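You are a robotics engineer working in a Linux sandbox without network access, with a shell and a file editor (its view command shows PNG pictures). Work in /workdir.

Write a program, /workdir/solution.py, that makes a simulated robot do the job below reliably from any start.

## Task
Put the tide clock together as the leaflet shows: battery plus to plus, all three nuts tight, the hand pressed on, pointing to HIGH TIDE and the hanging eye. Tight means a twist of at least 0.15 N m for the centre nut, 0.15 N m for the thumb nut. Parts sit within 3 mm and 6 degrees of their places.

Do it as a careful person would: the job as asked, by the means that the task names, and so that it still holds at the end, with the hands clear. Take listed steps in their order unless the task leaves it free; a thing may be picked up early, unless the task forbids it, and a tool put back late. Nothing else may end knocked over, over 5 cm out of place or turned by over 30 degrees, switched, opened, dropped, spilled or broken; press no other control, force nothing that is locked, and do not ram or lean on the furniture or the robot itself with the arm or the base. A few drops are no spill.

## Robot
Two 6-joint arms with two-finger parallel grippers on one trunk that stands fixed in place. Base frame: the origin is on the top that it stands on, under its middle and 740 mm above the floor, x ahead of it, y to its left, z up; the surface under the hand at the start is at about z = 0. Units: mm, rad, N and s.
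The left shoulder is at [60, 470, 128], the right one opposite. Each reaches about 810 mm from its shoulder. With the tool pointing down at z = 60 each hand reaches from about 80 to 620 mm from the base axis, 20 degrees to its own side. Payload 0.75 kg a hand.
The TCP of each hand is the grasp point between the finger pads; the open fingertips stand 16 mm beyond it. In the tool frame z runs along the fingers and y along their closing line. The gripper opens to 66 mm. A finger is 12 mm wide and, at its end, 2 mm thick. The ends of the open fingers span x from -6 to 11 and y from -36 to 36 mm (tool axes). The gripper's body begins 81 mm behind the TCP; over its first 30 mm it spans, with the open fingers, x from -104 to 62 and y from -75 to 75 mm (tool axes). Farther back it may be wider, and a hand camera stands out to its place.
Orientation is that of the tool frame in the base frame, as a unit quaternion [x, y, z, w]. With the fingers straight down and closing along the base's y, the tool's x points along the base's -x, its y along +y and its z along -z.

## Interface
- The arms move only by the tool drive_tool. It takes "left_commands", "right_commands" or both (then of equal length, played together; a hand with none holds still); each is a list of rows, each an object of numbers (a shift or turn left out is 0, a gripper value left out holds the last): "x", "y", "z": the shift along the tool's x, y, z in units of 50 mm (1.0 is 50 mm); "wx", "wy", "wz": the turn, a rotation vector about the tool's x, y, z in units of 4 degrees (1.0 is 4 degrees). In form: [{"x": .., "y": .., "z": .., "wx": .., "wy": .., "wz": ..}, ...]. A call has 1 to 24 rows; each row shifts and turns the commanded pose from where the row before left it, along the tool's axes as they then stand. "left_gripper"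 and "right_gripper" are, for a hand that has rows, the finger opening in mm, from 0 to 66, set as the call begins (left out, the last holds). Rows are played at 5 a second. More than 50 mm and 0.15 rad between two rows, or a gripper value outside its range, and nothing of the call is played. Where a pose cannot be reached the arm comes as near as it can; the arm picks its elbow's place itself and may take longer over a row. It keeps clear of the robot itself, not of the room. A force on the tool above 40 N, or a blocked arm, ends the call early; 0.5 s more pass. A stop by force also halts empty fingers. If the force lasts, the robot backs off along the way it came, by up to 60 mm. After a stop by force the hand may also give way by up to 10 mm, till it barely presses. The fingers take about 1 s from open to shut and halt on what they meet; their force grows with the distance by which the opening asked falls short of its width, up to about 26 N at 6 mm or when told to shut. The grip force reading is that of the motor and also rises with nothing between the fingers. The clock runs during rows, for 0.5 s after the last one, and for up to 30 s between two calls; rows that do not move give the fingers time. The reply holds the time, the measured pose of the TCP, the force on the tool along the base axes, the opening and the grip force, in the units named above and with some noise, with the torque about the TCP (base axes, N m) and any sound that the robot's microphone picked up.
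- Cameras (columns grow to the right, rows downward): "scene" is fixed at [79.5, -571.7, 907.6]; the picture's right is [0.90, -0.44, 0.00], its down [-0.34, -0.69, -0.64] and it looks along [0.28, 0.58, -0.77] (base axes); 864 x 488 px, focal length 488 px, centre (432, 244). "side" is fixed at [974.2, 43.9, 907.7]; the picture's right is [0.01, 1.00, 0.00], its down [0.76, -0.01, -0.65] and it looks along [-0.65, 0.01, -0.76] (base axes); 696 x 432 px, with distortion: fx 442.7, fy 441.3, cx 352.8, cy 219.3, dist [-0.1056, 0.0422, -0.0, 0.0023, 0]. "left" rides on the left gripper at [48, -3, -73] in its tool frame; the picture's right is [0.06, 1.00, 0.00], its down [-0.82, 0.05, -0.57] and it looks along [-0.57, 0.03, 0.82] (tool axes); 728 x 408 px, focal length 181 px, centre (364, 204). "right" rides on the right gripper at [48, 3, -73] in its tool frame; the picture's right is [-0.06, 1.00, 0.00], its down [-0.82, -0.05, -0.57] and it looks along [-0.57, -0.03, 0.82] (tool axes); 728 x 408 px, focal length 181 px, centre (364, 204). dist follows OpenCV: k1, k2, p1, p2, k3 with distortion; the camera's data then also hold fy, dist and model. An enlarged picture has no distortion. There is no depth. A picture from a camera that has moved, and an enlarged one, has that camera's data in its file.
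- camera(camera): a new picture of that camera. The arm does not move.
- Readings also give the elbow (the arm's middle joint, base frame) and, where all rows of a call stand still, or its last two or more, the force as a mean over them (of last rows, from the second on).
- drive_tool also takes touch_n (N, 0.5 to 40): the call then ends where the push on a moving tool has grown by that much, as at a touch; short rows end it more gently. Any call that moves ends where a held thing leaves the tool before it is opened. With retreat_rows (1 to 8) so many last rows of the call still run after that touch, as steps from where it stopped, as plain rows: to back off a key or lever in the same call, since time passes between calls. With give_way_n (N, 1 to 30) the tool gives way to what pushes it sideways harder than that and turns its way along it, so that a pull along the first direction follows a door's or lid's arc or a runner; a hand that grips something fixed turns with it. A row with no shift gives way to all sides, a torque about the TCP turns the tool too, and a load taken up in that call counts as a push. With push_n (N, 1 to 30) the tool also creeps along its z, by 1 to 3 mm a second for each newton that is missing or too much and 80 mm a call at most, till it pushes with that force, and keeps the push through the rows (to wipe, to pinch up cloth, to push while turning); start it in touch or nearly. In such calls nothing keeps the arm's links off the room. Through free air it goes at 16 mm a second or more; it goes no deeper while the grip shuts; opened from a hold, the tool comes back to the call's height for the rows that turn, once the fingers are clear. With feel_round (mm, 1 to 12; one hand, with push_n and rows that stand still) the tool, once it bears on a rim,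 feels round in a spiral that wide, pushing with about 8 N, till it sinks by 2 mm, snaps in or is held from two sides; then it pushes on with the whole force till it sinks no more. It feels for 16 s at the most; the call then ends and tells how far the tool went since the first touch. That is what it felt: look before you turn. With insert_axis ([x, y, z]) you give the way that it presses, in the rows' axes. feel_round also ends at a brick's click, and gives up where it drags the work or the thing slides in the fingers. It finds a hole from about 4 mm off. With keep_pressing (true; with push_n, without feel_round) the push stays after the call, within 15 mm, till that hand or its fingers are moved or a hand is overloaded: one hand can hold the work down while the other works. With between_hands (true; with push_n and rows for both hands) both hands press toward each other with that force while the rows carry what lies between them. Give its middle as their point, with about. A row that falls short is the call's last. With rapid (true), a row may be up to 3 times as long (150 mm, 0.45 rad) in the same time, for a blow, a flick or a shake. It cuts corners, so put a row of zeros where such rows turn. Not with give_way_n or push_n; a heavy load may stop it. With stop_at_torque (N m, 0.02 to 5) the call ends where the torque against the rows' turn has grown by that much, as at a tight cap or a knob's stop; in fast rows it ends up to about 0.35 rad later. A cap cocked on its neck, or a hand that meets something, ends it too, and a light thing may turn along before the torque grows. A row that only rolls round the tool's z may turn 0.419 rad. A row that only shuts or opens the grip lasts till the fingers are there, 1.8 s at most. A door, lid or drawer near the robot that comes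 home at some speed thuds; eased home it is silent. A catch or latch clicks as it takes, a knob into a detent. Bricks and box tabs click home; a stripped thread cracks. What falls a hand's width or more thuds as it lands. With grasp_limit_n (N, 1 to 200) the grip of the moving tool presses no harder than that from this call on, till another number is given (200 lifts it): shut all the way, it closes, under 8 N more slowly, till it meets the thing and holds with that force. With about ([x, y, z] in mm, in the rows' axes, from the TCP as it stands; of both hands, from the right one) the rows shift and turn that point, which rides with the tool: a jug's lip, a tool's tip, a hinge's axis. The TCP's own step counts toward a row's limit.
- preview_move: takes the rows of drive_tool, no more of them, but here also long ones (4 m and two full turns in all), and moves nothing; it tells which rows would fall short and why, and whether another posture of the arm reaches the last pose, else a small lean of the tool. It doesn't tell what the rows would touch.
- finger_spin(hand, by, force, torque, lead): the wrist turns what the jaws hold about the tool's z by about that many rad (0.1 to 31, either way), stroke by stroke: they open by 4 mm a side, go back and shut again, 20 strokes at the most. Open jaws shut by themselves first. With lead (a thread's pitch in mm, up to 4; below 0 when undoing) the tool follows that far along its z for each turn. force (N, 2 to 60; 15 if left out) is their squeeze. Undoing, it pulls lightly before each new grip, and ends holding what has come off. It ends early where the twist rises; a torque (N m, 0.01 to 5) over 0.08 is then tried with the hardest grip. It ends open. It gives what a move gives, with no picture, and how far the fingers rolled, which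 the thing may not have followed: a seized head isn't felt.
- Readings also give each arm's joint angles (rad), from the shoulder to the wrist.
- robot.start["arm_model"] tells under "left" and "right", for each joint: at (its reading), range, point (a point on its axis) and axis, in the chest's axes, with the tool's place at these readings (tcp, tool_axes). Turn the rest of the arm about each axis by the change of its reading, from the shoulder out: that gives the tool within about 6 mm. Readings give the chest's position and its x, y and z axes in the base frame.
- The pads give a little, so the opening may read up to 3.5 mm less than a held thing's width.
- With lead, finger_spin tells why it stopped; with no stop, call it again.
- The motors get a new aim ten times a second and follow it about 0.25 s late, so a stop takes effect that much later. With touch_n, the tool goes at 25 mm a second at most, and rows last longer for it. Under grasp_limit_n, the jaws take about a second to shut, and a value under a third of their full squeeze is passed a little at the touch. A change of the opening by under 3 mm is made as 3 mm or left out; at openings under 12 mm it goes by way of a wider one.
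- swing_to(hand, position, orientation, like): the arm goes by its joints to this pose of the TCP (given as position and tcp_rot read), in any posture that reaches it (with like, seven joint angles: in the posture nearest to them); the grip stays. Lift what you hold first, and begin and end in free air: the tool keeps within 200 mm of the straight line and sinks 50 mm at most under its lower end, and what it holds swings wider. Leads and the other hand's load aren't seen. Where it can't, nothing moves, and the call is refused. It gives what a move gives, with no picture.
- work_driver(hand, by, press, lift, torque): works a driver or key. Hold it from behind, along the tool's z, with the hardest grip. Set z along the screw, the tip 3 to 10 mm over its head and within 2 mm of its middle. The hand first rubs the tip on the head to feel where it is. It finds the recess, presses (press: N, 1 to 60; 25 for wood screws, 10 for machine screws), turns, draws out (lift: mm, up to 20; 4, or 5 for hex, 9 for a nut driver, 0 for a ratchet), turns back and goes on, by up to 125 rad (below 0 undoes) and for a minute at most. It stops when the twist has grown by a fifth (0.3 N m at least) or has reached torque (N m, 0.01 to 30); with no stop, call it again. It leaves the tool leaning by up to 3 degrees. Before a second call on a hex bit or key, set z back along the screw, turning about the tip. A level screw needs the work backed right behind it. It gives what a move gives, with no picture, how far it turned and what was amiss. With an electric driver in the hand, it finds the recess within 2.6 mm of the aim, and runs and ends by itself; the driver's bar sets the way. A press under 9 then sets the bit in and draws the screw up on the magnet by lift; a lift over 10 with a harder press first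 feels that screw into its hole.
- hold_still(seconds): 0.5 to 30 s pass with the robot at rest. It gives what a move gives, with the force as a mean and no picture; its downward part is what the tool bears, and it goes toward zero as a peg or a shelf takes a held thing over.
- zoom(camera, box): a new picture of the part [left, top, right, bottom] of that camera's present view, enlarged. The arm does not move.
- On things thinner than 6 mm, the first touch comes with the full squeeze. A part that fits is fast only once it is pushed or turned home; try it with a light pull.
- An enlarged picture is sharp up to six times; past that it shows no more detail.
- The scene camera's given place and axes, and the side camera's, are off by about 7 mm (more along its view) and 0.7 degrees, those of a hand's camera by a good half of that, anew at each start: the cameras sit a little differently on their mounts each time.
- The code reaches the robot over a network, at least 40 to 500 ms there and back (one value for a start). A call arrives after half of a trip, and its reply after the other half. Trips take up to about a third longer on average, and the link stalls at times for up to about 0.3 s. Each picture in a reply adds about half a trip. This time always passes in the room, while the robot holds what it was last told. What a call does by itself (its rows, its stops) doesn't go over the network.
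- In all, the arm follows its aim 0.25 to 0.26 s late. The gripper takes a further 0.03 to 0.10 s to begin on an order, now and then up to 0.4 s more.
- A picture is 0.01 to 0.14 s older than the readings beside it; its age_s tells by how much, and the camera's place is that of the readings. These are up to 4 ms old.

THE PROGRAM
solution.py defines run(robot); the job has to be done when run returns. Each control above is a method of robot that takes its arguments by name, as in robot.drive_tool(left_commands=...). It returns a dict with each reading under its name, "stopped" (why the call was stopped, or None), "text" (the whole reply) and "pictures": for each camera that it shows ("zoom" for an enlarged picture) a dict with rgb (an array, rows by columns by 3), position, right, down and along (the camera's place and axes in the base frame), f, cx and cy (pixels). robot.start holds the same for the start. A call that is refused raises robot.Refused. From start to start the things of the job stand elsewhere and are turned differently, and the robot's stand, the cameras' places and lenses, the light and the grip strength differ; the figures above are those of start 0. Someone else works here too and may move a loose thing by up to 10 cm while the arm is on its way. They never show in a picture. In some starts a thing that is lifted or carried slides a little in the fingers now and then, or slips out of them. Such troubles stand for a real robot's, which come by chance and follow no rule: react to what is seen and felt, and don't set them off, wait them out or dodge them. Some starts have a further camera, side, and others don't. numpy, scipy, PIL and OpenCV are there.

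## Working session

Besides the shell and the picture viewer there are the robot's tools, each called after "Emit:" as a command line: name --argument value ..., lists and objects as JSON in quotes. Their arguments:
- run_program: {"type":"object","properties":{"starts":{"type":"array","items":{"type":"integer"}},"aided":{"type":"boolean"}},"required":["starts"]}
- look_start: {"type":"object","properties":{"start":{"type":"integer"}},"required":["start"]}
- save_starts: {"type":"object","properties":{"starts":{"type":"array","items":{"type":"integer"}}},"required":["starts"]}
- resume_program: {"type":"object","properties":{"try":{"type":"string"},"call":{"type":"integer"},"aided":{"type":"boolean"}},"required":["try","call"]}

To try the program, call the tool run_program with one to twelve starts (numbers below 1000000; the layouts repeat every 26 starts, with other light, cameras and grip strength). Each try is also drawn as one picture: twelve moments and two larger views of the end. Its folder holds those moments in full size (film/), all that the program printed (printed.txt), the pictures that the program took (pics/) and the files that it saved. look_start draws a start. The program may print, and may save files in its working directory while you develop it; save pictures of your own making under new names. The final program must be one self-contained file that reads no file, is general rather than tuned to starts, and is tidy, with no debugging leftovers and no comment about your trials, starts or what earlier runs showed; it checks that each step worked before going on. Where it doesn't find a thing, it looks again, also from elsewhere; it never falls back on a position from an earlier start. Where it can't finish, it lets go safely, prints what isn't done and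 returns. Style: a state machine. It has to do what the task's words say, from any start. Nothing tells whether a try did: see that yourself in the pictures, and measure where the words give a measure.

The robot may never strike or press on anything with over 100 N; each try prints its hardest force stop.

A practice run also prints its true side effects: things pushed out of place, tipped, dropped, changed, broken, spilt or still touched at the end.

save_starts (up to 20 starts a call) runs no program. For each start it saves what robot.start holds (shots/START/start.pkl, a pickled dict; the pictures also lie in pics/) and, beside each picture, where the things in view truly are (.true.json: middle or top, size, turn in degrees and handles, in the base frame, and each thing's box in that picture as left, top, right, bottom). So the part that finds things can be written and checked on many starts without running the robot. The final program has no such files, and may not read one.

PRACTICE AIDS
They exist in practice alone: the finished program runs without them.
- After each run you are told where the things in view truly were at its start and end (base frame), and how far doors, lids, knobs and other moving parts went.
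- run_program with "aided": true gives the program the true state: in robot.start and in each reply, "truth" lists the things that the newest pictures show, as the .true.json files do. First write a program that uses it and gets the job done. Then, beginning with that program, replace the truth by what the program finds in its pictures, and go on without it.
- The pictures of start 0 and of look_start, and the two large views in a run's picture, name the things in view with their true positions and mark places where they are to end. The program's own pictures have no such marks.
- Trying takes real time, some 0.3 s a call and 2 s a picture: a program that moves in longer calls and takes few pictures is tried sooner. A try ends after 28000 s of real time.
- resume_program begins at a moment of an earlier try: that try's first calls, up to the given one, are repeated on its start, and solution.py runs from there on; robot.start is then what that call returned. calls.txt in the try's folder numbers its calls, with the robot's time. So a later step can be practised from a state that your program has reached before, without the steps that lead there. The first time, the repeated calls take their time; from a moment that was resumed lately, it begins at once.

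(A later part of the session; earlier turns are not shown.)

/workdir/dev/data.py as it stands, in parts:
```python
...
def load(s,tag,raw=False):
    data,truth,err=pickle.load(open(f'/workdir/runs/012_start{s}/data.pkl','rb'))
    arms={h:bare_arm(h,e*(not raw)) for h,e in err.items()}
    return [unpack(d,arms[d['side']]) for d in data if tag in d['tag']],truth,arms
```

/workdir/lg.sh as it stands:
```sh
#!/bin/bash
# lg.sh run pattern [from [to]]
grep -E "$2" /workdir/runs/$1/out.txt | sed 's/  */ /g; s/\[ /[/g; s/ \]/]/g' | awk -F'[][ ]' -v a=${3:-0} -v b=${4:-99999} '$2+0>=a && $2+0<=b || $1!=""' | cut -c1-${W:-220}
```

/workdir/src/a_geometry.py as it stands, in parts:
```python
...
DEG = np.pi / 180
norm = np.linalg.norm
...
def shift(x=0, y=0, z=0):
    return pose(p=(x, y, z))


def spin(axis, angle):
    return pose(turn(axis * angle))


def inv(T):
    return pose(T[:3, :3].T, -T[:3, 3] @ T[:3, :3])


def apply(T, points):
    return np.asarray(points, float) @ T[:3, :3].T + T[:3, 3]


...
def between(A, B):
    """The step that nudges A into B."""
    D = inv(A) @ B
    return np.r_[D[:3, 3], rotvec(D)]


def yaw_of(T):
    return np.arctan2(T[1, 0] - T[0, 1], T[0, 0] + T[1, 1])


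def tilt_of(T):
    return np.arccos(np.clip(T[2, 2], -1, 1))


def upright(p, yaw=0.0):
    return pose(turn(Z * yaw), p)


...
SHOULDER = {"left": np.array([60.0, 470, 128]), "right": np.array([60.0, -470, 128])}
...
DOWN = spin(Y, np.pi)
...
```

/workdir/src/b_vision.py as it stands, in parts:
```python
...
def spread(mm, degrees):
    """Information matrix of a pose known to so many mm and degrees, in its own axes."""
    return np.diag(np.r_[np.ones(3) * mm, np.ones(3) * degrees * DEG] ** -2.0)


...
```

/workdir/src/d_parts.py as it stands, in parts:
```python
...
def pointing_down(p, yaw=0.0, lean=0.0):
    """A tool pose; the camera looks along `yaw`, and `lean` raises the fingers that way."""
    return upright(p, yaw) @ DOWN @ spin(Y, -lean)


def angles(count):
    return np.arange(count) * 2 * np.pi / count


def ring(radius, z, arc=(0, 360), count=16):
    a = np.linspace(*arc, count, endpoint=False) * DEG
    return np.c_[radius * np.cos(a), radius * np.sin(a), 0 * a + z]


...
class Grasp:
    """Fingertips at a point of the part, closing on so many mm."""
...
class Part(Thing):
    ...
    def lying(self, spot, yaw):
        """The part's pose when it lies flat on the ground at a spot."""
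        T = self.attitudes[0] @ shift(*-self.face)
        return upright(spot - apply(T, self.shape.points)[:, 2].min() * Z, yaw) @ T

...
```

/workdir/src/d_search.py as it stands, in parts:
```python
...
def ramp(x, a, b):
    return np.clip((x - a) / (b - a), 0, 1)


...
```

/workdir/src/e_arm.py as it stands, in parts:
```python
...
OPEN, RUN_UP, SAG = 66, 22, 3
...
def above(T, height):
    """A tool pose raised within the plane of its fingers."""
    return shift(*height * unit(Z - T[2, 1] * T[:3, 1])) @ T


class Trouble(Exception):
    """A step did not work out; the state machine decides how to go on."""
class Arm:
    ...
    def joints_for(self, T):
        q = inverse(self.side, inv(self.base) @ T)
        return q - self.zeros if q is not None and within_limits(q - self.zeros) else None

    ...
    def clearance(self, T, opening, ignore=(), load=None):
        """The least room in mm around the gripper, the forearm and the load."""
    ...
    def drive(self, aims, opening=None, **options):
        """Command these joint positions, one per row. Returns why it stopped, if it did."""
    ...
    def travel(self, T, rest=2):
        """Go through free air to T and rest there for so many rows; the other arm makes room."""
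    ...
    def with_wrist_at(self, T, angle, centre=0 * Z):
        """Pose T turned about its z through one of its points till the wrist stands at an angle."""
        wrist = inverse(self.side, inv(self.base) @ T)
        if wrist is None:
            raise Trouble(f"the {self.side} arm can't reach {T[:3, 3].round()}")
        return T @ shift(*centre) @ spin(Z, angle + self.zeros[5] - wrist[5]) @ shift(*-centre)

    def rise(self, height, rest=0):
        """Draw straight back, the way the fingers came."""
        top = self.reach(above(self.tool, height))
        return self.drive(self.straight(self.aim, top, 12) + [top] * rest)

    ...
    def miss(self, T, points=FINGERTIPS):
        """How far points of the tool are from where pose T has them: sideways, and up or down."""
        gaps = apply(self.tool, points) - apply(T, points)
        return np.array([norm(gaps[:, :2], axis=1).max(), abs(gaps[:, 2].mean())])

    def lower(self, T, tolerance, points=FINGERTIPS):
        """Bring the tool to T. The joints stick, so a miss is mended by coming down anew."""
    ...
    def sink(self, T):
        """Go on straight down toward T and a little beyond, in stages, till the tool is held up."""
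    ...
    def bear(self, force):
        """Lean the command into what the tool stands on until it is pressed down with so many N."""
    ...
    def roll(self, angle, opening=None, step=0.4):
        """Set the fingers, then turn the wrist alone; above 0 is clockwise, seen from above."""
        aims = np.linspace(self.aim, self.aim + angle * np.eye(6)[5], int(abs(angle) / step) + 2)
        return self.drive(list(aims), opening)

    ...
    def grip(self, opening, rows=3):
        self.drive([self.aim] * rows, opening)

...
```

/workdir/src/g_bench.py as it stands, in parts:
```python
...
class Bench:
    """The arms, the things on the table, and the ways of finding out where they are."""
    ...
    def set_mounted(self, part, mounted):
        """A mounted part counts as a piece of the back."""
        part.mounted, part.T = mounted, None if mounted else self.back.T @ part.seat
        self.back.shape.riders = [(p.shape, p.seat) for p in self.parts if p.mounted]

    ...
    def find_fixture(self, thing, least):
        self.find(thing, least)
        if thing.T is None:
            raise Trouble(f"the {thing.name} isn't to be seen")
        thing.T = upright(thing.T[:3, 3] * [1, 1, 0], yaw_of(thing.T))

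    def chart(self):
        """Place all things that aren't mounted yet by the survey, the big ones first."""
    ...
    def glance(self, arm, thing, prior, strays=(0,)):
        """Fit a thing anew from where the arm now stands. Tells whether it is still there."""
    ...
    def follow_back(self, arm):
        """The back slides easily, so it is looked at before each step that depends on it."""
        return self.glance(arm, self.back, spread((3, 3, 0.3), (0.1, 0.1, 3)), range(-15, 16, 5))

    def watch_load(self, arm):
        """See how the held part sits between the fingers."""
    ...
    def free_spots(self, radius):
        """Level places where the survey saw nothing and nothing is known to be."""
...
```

Emit:
resume_program --try "021_start28" --call 304

```text
start 28: the program ran to its end; ended at 806 s after 50 calls; force stops 0; side effects: clock rim is still touched; picture: runs/023_start28/film.png
truly, at the start (base frame, mm): tide clock back middle [305.0, 100.0, 35.0], turned -90.0 degrees; clock movement middle [279.0, 454.0, 33.0], turned 38.0 degrees; tide dial middle [394.0, 346.0, 26.0], turned -91.0 degrees; porthole rim middle [300.0, -214.0, 27.0], turned -12.0 degrees; battery middle [321.0, 263.0, 15.0], turned 41.0 degrees; centre nut middle [300.0, -39.0, 14.0], turned -64.0 degrees; clock hand middle [459.0, 414.0, 14.0], turned -63.0 degrees; thumb nut middle [532.0, -161.0, 7.0], turned -109.0 degrees; thumb nut middle [476.0, -155.0, 9.0], turned -35.0 degrees; movement board middle [345.0, 367.0, 10.0], turned -91.0 degrees; porthole board middle [335.0, -160.0, 4.0], turned -90.0 degrees; tide clock leaflet middle [600.0, 100.0, 133.0], turned -90.0 degrees
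truly, at the end (base frame, mm): tide clock back middle [302.0, 94.0, 35.0], turned -89.0 degrees; tide dial middle [294.0, 101.0, 46.0], turned -91.0 degrees; porthole rim middle [328.0, -413.0, 208.0], turned -46.0 degrees; centre nut middle [294.0, 99.0, 57.0], turned 88.0 degrees; clock hand middle [306.0, 97.0, 69.0], turned -89.0 degrees; thumb nut middle [532.0, -161.0, 7.0], turned -109.0 degrees; thumb nut middle [476.0, -155.0, 9.0], turned -35.0 degrees; porthole board middle [335.0, -160.0, 4.0], turned -90.0 degrees
Traceback (most recent call last):
  File "solution.py", line 1780, in run
    if EXPERIMENT: EXPERIMENT(job)
                   ~~~~~~~~~~^^^^^
  File "solution.py", line 1833, in EXPERIMENT
    a.travel(above(T,45));log('RES',a.q);trial(a,T,r)
    ~~~~~~~~^^^^^^^^^^^^^
  File "solution.py", line 1031, in travel
    raise Trouble(f"the {self.side} arm has no free way to {T[:3, 3].round()}")
<run_path>.Trouble: the left arm has no free way to [214. -84. 120.]

calls 354 t 806 INSERT rim
```

```bash
cd /workdir && ./lg.sh $(ls -t runs | head -1) 'RES|Error|Trouble|<'
```

```text
[307 635] RES [-1.2 -0.28 2.25 0.03 1.14 0.02]
[312 649] RES 250 3 mean [1.14 0.64 0.99 0.18] sd [0.29 0.17 0.4 0.08] lag [1. -2. -2. 5. 5. 2.] [1.6 0.7 1.6 1.7 3. 2.9]
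[317 666] RES 250 6 mean [1.63 0.29 0.06 0.14] sd [0.49 0.32 0.37 0.08] lag [4. 1. -1. 3. -0. 5.] [2.5 1.4 2. 1.9 2. 4.1]
[322 689] RES 250 12 mean [0.55 0.46 -0.96 0.24] sd [0.87 0.15 0.68 0.06] lag [-2. 2. 2. 6. -3. -1.] [2.7 1.2 2.6 1.2 3.1 3.5]
[323 691] RES [-1.41 0.36 1.48 0.03 1.29 0.04]
[328 706] RES 450 3 mean [-1.12 1.78 -4.06 0.19] sd [0.41 0.47 0.35 0.03] lag [-3. 4. 8. 2. -4. -0.] [1.4 1.4 3. 2. 2.3 2.3]
[333 724] RES 450 6 mean [-1.38 2.5 -4.2 0.17] sd [0.51 0.42 0.58 0.07] lag [-2. 2. 12. 1. -7. 0.] [1.5 1.9 3.6 1.5 3.4 2.7]
[338 748] RES 450 12 mean [-2.75 3.51 -4.46 0.12] sd [0.83 0.48 0.3 0.09] lag [-5. -2. 19. 0. -10. -3.] [2.6 1. 1.4 2.2 1.2 3.]
[339 749] RES [-1.41 0.65 1.01 0.03 1.47 0.03]
[344 764] RES 530 3 mean [-4.42 4.44 -6.47 0.42] sd [0.37 0.26 0.53 0.07] lag [-7. -7. 35. 0. -18. 0.] [0.9 2.3 3.9 1.3 3.1 1.8]
[349 782] RES 530 6 mean [-4.06 4.61 -6.29 0.43] sd [0.38 0.39 0.28 0.06] lag [-7. -9. 37. 2. -20. 0.] [0.8 2.7 3.9 1.3 4. 0.8]
[354 806] RES 530 12 mean [-1.98 5.19 -6.83 0.5] sd [0.82 0.19 0.23 0.11] lag [-4. -7. 36. 4. -17. 4.] [1.6 1.9 3.5 1.8 4.2 3.2]
 a.travel(above(T,45));log('RES',a.q);trial(a,T,r)
 raise Trouble(f"the {self.side} arm has no free way to {T[:3, 3].round()}")
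<run_path>.Trouble: the left arm has no free way to [214. -84. 120.]
```

```bash
cd /workdir && python3 -c "
import pickle;d=pickle.load(open('shots/0/start.pkl','rb'));m=d['arm_model']['left'];print([j['range'] for j in m['joints']] if isinstance(m,dict) and 'joints' in m else m)" | cut -c1-600
cat > src/h_job.py <<'E'


# ---------------------------------------------------------------- planning

class Plan:
    """Who takes a part and how, and the pose in which it is to be put."""

    def __init__(self, cost, arm=None, grasp=None, opening=None, place=None):
        self.cost, self.arm, self.grasp, self.opening, self.place = cost, arm, grasp, opening, place


def strain(arm, T, opening, part, headroom=HOVER):
    """How awkward a tool pose is: infinite where it is out of reach or collides."""
    q, top = arm.joints_for(T), arm.joints_for(above(T, headroom + 3))
    if q is None or top is None:
        return np.inf
    room = min(arm.clearance(above(T, height), opening, [part]) for height in (0, 25))
    if room < 0.3:
        return np.inf
    return (3 * ramp(q[2], 1.0, 0.4) + 2 * ramp(q[4], 0.5, 0.1) + abs(q[3]) + 0.1 * abs(q[5])
            + ramp(abs(q[5]), 2.4, 3) + 1.5 * ramp(room, 2.5, 0))


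def best_plan(arms, grasps, part, T, places):
    """The easiest way to bring a part from pose T, or from the hand, to one of the places."""
    best, known = Plan(np.inf), {}

    def strain_at(arm, tool, opening):
        key = (arm.side, *tool.round(2).ravel())
        if key not in known:
            known[key] = strain(arm, tool, opening, part, HOVER + part.entry)
        return known[key]

    for grasp, arm, gap in product(sorted(grasps, key=lambda grasp: grasp.cost), arms, (16, 9)):
        cost, opening = grasp.cost + (gap < 16), min(grasp.width + gap, OPEN)
        if cost < best.cost and T is not None:
            cost += strain(arm, T @ grasp.T, opening, part)
            cost += sum(ramp(norm(between(failed, T @ grasp.T) / np.repeat([25, 0.7], 3)), 1, 0)
                        for failed in part.failed_grasps)
        if cost < best.cost:
            costs = [cost + strain_at(arm, place @ grasp.T, grasp.width + 8) for place in places]
            if min(costs) < best.cost:
                best = Plan(min(costs), arm, grasp, opening, places[np.argmin(costs)])
    return best


def mounting_plan(bench, part, T):
    """Nuts are turned by the wrist, so they have to be held square."""
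    grasps = [grasp for grasp in part.grasps if not (part.is_nut and grasp.lean)]
    return best_plan(bench.arms, grasps, part, T, [bench.back.T @ seat for seat in part.seats])


def relay_plan(bench, arms, grasps, part):
    """A way to lay the part on a free spot from which it is easily mounted."""
    spots = bench.free_spots(part.extent + 14)
    start = arms[0].tool[:3, 3] if part.T is None else part.spot
    ends = (start, apply(bench.back.T @ part.seats[0], part.face))
    shoulders = [min(SHOULDER.values(), key=lambda shoulder: norm(shoulder - end)) for end in ends]
    stretch = np.max([np.abs(norm((spots - shoulder)[:, :2], axis=1) - 350) for shoulder in shoulders], axis=0)
    rank = np.maximum(stretch, 90) + 0.05 * norm(spots - start, axis=1) + 60 * ramp(norm(spots, axis=1), 190, 90)
    best = Plan(np.inf)
    for _ in range(min(8, len(spots))):
        spot = spots[rank.argmin()]
        rank[norm(spots - spot, axis=1) < 30] += 1000
        places = [part.lying(spot, yaw) for yaw in angles(8)]
        costs = np.array([mounting_plan(bench, part, T).cost for T in places[:1 if part.is_nut else 8]])
        if costs.min() < best.cost:
            easy = [T for T, cost in zip(places, np.resize(costs, 8)) if cost < costs.min() + 0.5]
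            plan = best_plan(arms, grasps, part, part.T, easy)
            plan.cost += costs.min()
            best = min(best, plan, key=lambda plan: plan.cost)
    return best


# ------------------------------------------------------- the state machine

STROKE, NUT_OPENING, PAD_MIDDLE = 7 * np.pi / 4, 34, 3.4
TIGHT, TWIST_RATE = 0.25, 0.8       # N m to tighten to, and how they grow per rad
NUDGES = [0 * Z, 0 * Z, *ring(0.9, 0, count=4)[[0, 2, 1, 3]]]


class State(Enum):
    SURVEY = auto()
    CALIBRATE = auto()
    CHOOSE = auto()
    LOCATE = auto()
    CHECK = auto()
    PLAN = auto()
    PICK = auto()
    LAY_DOWN = auto()
    CARRY = auto()
    INSERT = auto()
    PRESS = auto()
    TURN_DIAL = auto()
    SCREW = auto()
    TIGHTEN = auto()
    RECOVER = auto()
    FINISH = auto()
    END = auto()


PATIENCE = {State.SURVEY: 3, State.SCREW: 45, State.RECOVER: 10}


class Job:
    """Each state is a method that does one step, checks it, and names the next state."""

    def __init__(self, robot):
        self.bench, self.state, self.visits = Bench(robot), State.SURVEY, Counter()
        self.part = self.plan = self.arm = None
        self.misses, self.wound, self.drags = 0, 0.0, [0.0]

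    def step(self):
        self.visits[self.state, self.part] += 1
        if self.visits[self.state, self.part] > PATIENCE.get(self.state, 24):
            self.state = State.FINISH
        try:
            self.state = getattr(self, self.state.name.lower())()
        except Trouble as trouble:
            print(f"{self.state.name}: {trouble}")
            self.state = State.RECOVER

    # ---- finding out what is to be done

    def survey(self):
        bench = self.bench
        bench.survey()
        bench.find_fixture(bench.leaflet, 0.5)
        bench.find_fixture(bench.back, 0.25)
        return State.CALIBRATE

    def calibrate(self):
        bench = self.bench
        bench.leaflet.T = bench.leaflet.T @ shift(-40)
        for arm, freedom in zip(bench.arms, (30, 0.001)):
            bench.calibrate(arm, freedom)
        bench.chart()
        return State.CHOOSE

    def choose(self):
        self.part = next((part for part in self.bench.parts if not part.mounted), None)
        return State.LOCATE if self.part else State.FINISH

    def locate(self):
        self.bench.locate(self.part)
        return State.CHECK

    def check(self):
        """Judge by where the part is what it needs next."""
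        bench, part = self.bench, self.part
        aside, height, tilt, yaw = bench.offset(part, part.T)
        in_line = aside < 2.2 and tilt < 4 * DEG
        if part.is_nut and not part.fast and aside < 2.5 and tilt < 9 * DEG and height < part.thread + 2:
            self.arm = bench.arm_for(part.T[:3, 3])
            return State.SCREW
        if part.push and (not part.fast or height > 1.5) and aside < 2.5 and height < 8 and abs(yaw) < 4 * DEG:
            return State.PRESS
        if part is bench.dial and in_line and height < 2 and abs(yaw) > 2.5 * DEG:
            return State.TURN_DIAL
        if in_line and height < 2 and (part.is_nut or abs(yaw) < 4.5 * DEG):
            bench.set_mounted(part, True)
            return State.CHOOSE
        return State.PLAN

    def plan_pick(self):
        bench, part = self.bench, self.part
        self.plan, part.seat = mounting_plan(bench, part, part.T), None
        relay = relay_plan(bench, bench.arms, part.grasps, part) if self.plan.cost > 3 else Plan(np.inf)
        if self.plan.cost < relay.cost + 2:
            part.seat = inv(bench.back.T) @ self.plan.place
        else:
            self.plan = relay
        if self.plan.arm is None:
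            raise Trouble(f"neither hand can get at the {part.name}")
        self.arm = self.plan.arm
        return State.PICK

    # ---- moving a part

    def pick(self):
        bench, part, arm, grasp = self.bench, self.part, self.arm, self.plan.grasp
        arm.travel(above(part.T @ grasp.T, HOVER), rest=4)
        if not bench.glance(arm, part, spread(1.5, 0.5), (-3, 3)):
            return State.LOCATE
        part.failed_grasps.append(part.T @ grasp.T)
        arm.grip(self.plan.opening)
        arm.lower(part.T @ grasp.T, (1.2, 1.2))
        arm.grip(0, rows=3)
        if abs(arm.opening - grasp.width + 1) > 2.2:
            raise Trouble(f"the fingers missed the {part.name}")
        part.in_hand, part.T, part.fast, arm.held = inv(arm.tool) @ part.T, None, False, part
        arm.rise(HOVER + 10, rest=3)
        bench.watch_load(arm)
        part.failed_grasps.pop()
        self.misses = 0
        return State.LAY_DOWN if part.seat is None else State.CARRY

    def lay_down(self):
        part, arm = self.part, self.arm
        arm.travel(above(self.plan.place @ inv(part.in_hand), HOVER), rest=3)
        self.bench.watch_load(arm)
        goal = self.plan.place @ inv(part.in_hand)
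        arm.lower(above(goal, 5), (4, 3))
        arm.sink(goal)
        self.let_go()
        return State.LOCATE

    def let_go(self):
        self.part.T, self.arm.held = self.arm.tool @ self.part.in_hand, None
        self.arm.withdraw()

    def start_over(self):
        """Lay the held part down, so as to take it anew."""
        part = self.part
        grasp = Grasp(inv(part.in_hand), self.plan.grasp.width)
        plan = relay_plan(self.bench, [self.arm], [grasp], part)
        if plan.arm:
            self.plan, part.seat = plan, None
        return State.LAY_DOWN if part.seat is None else State.CARRY

    def carry(self):
        bench, part, arm = self.bench, self.part, self.arm
        if part.is_nut:
            if tilt_of(DOWN @ part.in_hand) > 6 * DEG:
                return self.start_over()
            tool = arm.with_wrist_at(bench.back.T @ part.seat @ inv(part.in_hand), self.wrist_start(), part.in_hand)
            part.seat = upright(part.seat[:3, 3], yaw_of(inv(bench.back.T) @ tool @ part.in_hand))
        arm.travel(above(bench.back.T @ part.seat @ inv(part.in_hand), HOVER + part.entry), rest=4)
        bench.watch_load(arm)
        if bench.follow_back(arm):
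            return State.INSERT
        bench.locate(bench.back)
        return State.CARRY

    def insert(self):
        bench, part, arm = self.bench, self.part, self.arm
        seat = shift(*NUDGES[self.misses % len(NUDGES)]) @ bench.back.T @ part.seat
        for _ in range(3):
            guides = apply(part.in_hand, part.guides)
            arm.lower(shift(z=part.entry + 3.5) @ seat @ inv(part.in_hand), (0.6, 2), guides)
            bench.watch_load(arm)
            if np.abs(apply(part.in_hand, part.guides) - guides).max() < 0.8:
                break
        arm.sink(shift(z=part.thread) @ seat @ inv(part.in_hand))
        bench.watch_load(arm)
        if bench.offset(part, arm.tool @ part.in_hand)[1] > part.perch:
            self.misses += 1
            arm.rise(HOVER)
            return State.CARRY if self.misses % len(NUDGES) else self.start_over()
        if part.push:
            part.fast = arm.bear(part.push)
        if part.is_nut:
            arm.twist(STROKE, part.in_hand)
            part.T, arm.held = arm.tool @ part.in_hand, None
            self.wind_back()
            return State.SCREW
        self.let_go()
        bench.follow_back(arm)
        return State.LOCATE

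    # ---- finishing a part in its place

    def press(self):
        """Push a part home with the shut fingertips."""
        part = self.part
        crown = part.T[:3, 3] + part.crown * Z
        arm = self.touch(crown, 0, PAD_MIDDLE)
        arm.bear(part.push)
        part.fast = True
        arm.withdraw()
        self.bench.follow_back(arm)
        return State.LOCATE

    def turn_dial(self):
        """Turn the loose dial with both fingertips on its face."""
        dial = self.part
        yaw = self.bench.offset(dial, dial.T)[3]
        arm = self.touch(dial.spot, OPEN, 0)
        arm.roll(yaw + 0.01 * np.sign(yaw), step=0.03)
        arm.withdraw()
        self.bench.follow_back(arm)
        dial.T = dial.T @ spin(Z, -yaw)
        return State.LOCATE

    def touch(self, point, opening, ahead):
        """Set the fingertips down about a point. Returns the arm that did."""
        arm = self.bench.arm_for(point)
        T = arm.with_wrist_at(pointing_down(point) @ shift(-ahead, 0, -16), 0, shift(ahead))
        arm.travel(above(T, HOVER + 15), rest=0)
        arm.grip(opening)
        arm.lower(above(T, 5), (1, 2))
        arm.sink(T)
        return arm

    def wrist_start(self):
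        return self.wound - np.pi / 16 - STROKE / 2

    def wind_back(self):
        """Let go of the nut and turn the wrist back, to where the fingers will meet its flats."""
        arm = self.arm
        if arm.opening > 0.96 * self.part.grasps[0].width:
            self.wound = np.pi / 8 - self.wound
        arm.roll(self.wrist_start() - arm.aim[5], NUT_OPENING)

    def around_nut(self, ahead):
        """Have the open fingers round the nut, with the wrist wound back."""
        arm = self.arm
        T = pointing_down(self.part.T[:3, 3] + 5 * Z) @ shift(-ahead, 0, -16)
        T = arm.with_wrist_at(T, self.wrist_start(), shift(ahead))
        if arm.miss(T)[0] > 12:
            arm.travel(above(T, HOVER), rest=0)
            arm.grip(NUT_OPENING)
        if np.any(arm.miss(T) > (1.7, 2)):
            arm.lower(T, (0.9, 1.2))

    def screw(self):
        """One stroke of the wrist, for as long as the nut is seen to be off its seat."""
        bench, nut, arm = self.bench, self.part, self.arm
        if norm(arm.tool[:3, 3] - nut.spot) > 30:
            self.around_nut(0)
        if not bench.glance(arm, nut, spread(2, 0.3), (-4, 0, 4)):
            raise Trouble(f"the {nut.name} isn't on its thread")
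        eighths = int(8 * (bench.offset(nut, nut.T)[1] - 0.35) / nut.pitch)
        if eighths < 1:
            return State.TIGHTEN
        self.around_nut(0)
        arm.roll(min(STROKE, eighths * np.pi / 4), 0)
        self.drags = self.drags[-5:] + [arm.torque[2]]
        self.wind_back()
        return State.SCREW

    def tighten(self):
        """Bear down, so that the back can't turn along, and twist till the torque is reached."""
        bench, nut, arm = self.bench, self.part, self.arm
        self.around_nut(PAD_MIDDLE)
        arm.grip(0)
        arm.bear(12)
        twist, floor = 0.0, (bench.back.T @ nut.seats[0])[2, 3] + 1.2
        while twist < TIGHT and arm.aim[5] < 2.7 and apply(arm.tool, 16 * Z)[2] > floor:
            arm.twist(np.clip((TIGHT + 0.02 - twist) / TWIST_RATE, 0.06, 0.25), shift(PAD_MIDDLE) @ DOWN)
            twist = arm.torque[2] - np.median(self.drags)
            if twist > TIGHT:
                arm.drive([arm.aim] * 3)
                twist = (twist + arm.torque[2] - np.median(self.drags)) / 2
        nut.fast = twist >= TIGHT
        self.wound = (arm.aim[5] - self.wrist_start() + self.wound) % (np.pi / 4)
        arm.withdraw()
        bench.follow_back(arm)
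        return State.LOCATE

    # ---- when something went wrong, and the end

    def recover(self):
        bench, part, arm = self.bench, self.part, self.arm
        if part is None:
            return State.SURVEY
        if arm and arm.held and arm.opening > max(self.plan.grasp.width - 5, 1):
            arm.rise(20)
            self.misses += 1
            return State.CARRY if self.misses < 3 and part.seat is not None else self.start_over()
        if arm and arm.held:
            part.T, arm.held = part.lying(arm.tool[:3, 3] * [1, 1, 0], 0), None
        for arm in bench.arms:
            arm.withdraw()
        return State.CHOOSE

    def finish(self):
        for arm in self.bench.arms:
            for action in (arm.set_down, arm.withdraw, arm.park):
                with suppress(Trouble):
                    action()
        undone = [part.name for part in self.bench.parts if not part.mounted]
        print(f"Not done: {', '.join(undone)}." if undone else "The tide clock is put together.")
        return State.END


def run(robot):
    job = Job(robot)
    while job.state is not State.END:
        job.step()
E
sed -i 's/State.PLAN$/State.PLAN_PICK/; s/    PLAN = auto/    PLAN_PICK = auto/' src/h_job.py; grep -n "def rise" -B12 -A4 src/e_arm.py | head -30
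```

```text
{'at': [0.22148, -0.13788, 0.00017, 1.46957, -0.0014, 1.81881, 0.21904], 'range': [[-3.05433, 3.05433], [-1.81514, 1.22173], [0.0, 0.0], [0.03491, 3.10669], [-3.05433, 3.05433], [-1.8326, 2.19911], [-3.05433, 3.05433]], 'point': [[60.0, 470.0, -48.0], [60.0, 470.0, 0.0], [60.0, 470.0, 0.0], [77.3, 466.1, 305.4], [266.9, 423.4, 352.7], [361.7, 402.0, 376.4], [360.8, 402.4, 271.7]], 'axis': [[0.0, 0.0, -1.0], [0.2197, 0.9756, 0.0], [0.0, 0.0, 0.0], [0.2197, 0.9756, 0.0], [-0.9478, 0.2135, -0.2369], [0.2194, 0.9756, 0.0014], [0.0084, -0.0033, 1.0]], 'slides': [False, False, False, False, False, F
200-        q = self.joints_for(T)
201-        if q is None:
202-            raise Trouble(f"the {self.side} arm can't reach {T[:3, 3].round()}")
203-        return q
204-
205-    def with_wrist_at(self, T, angle, centre=0 * Z):
206-        """Pose T turned about its z through one of its points till the wrist stands at an angle."""
207-        wrist = inverse(self.side, inv(self.base) @ T)
208-        if wrist is None:
209-            raise Trouble(f"the {self.side} arm can't reach {T[:3, 3].round()}")
210-        return T @ shift(*centre) @ spin(Z, angle + self.zeros[5] - wrist[5]) @ shift(*-centre)
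211-
212:    def rise(self, height, rest=0):
213-        """Draw straight back, the way the fingers came."""
214-        top = self.reach(above(self.tool, height))
215-        return self.drive(self.straight(self.aim, top, 12) + [top] * rest)
216-
```

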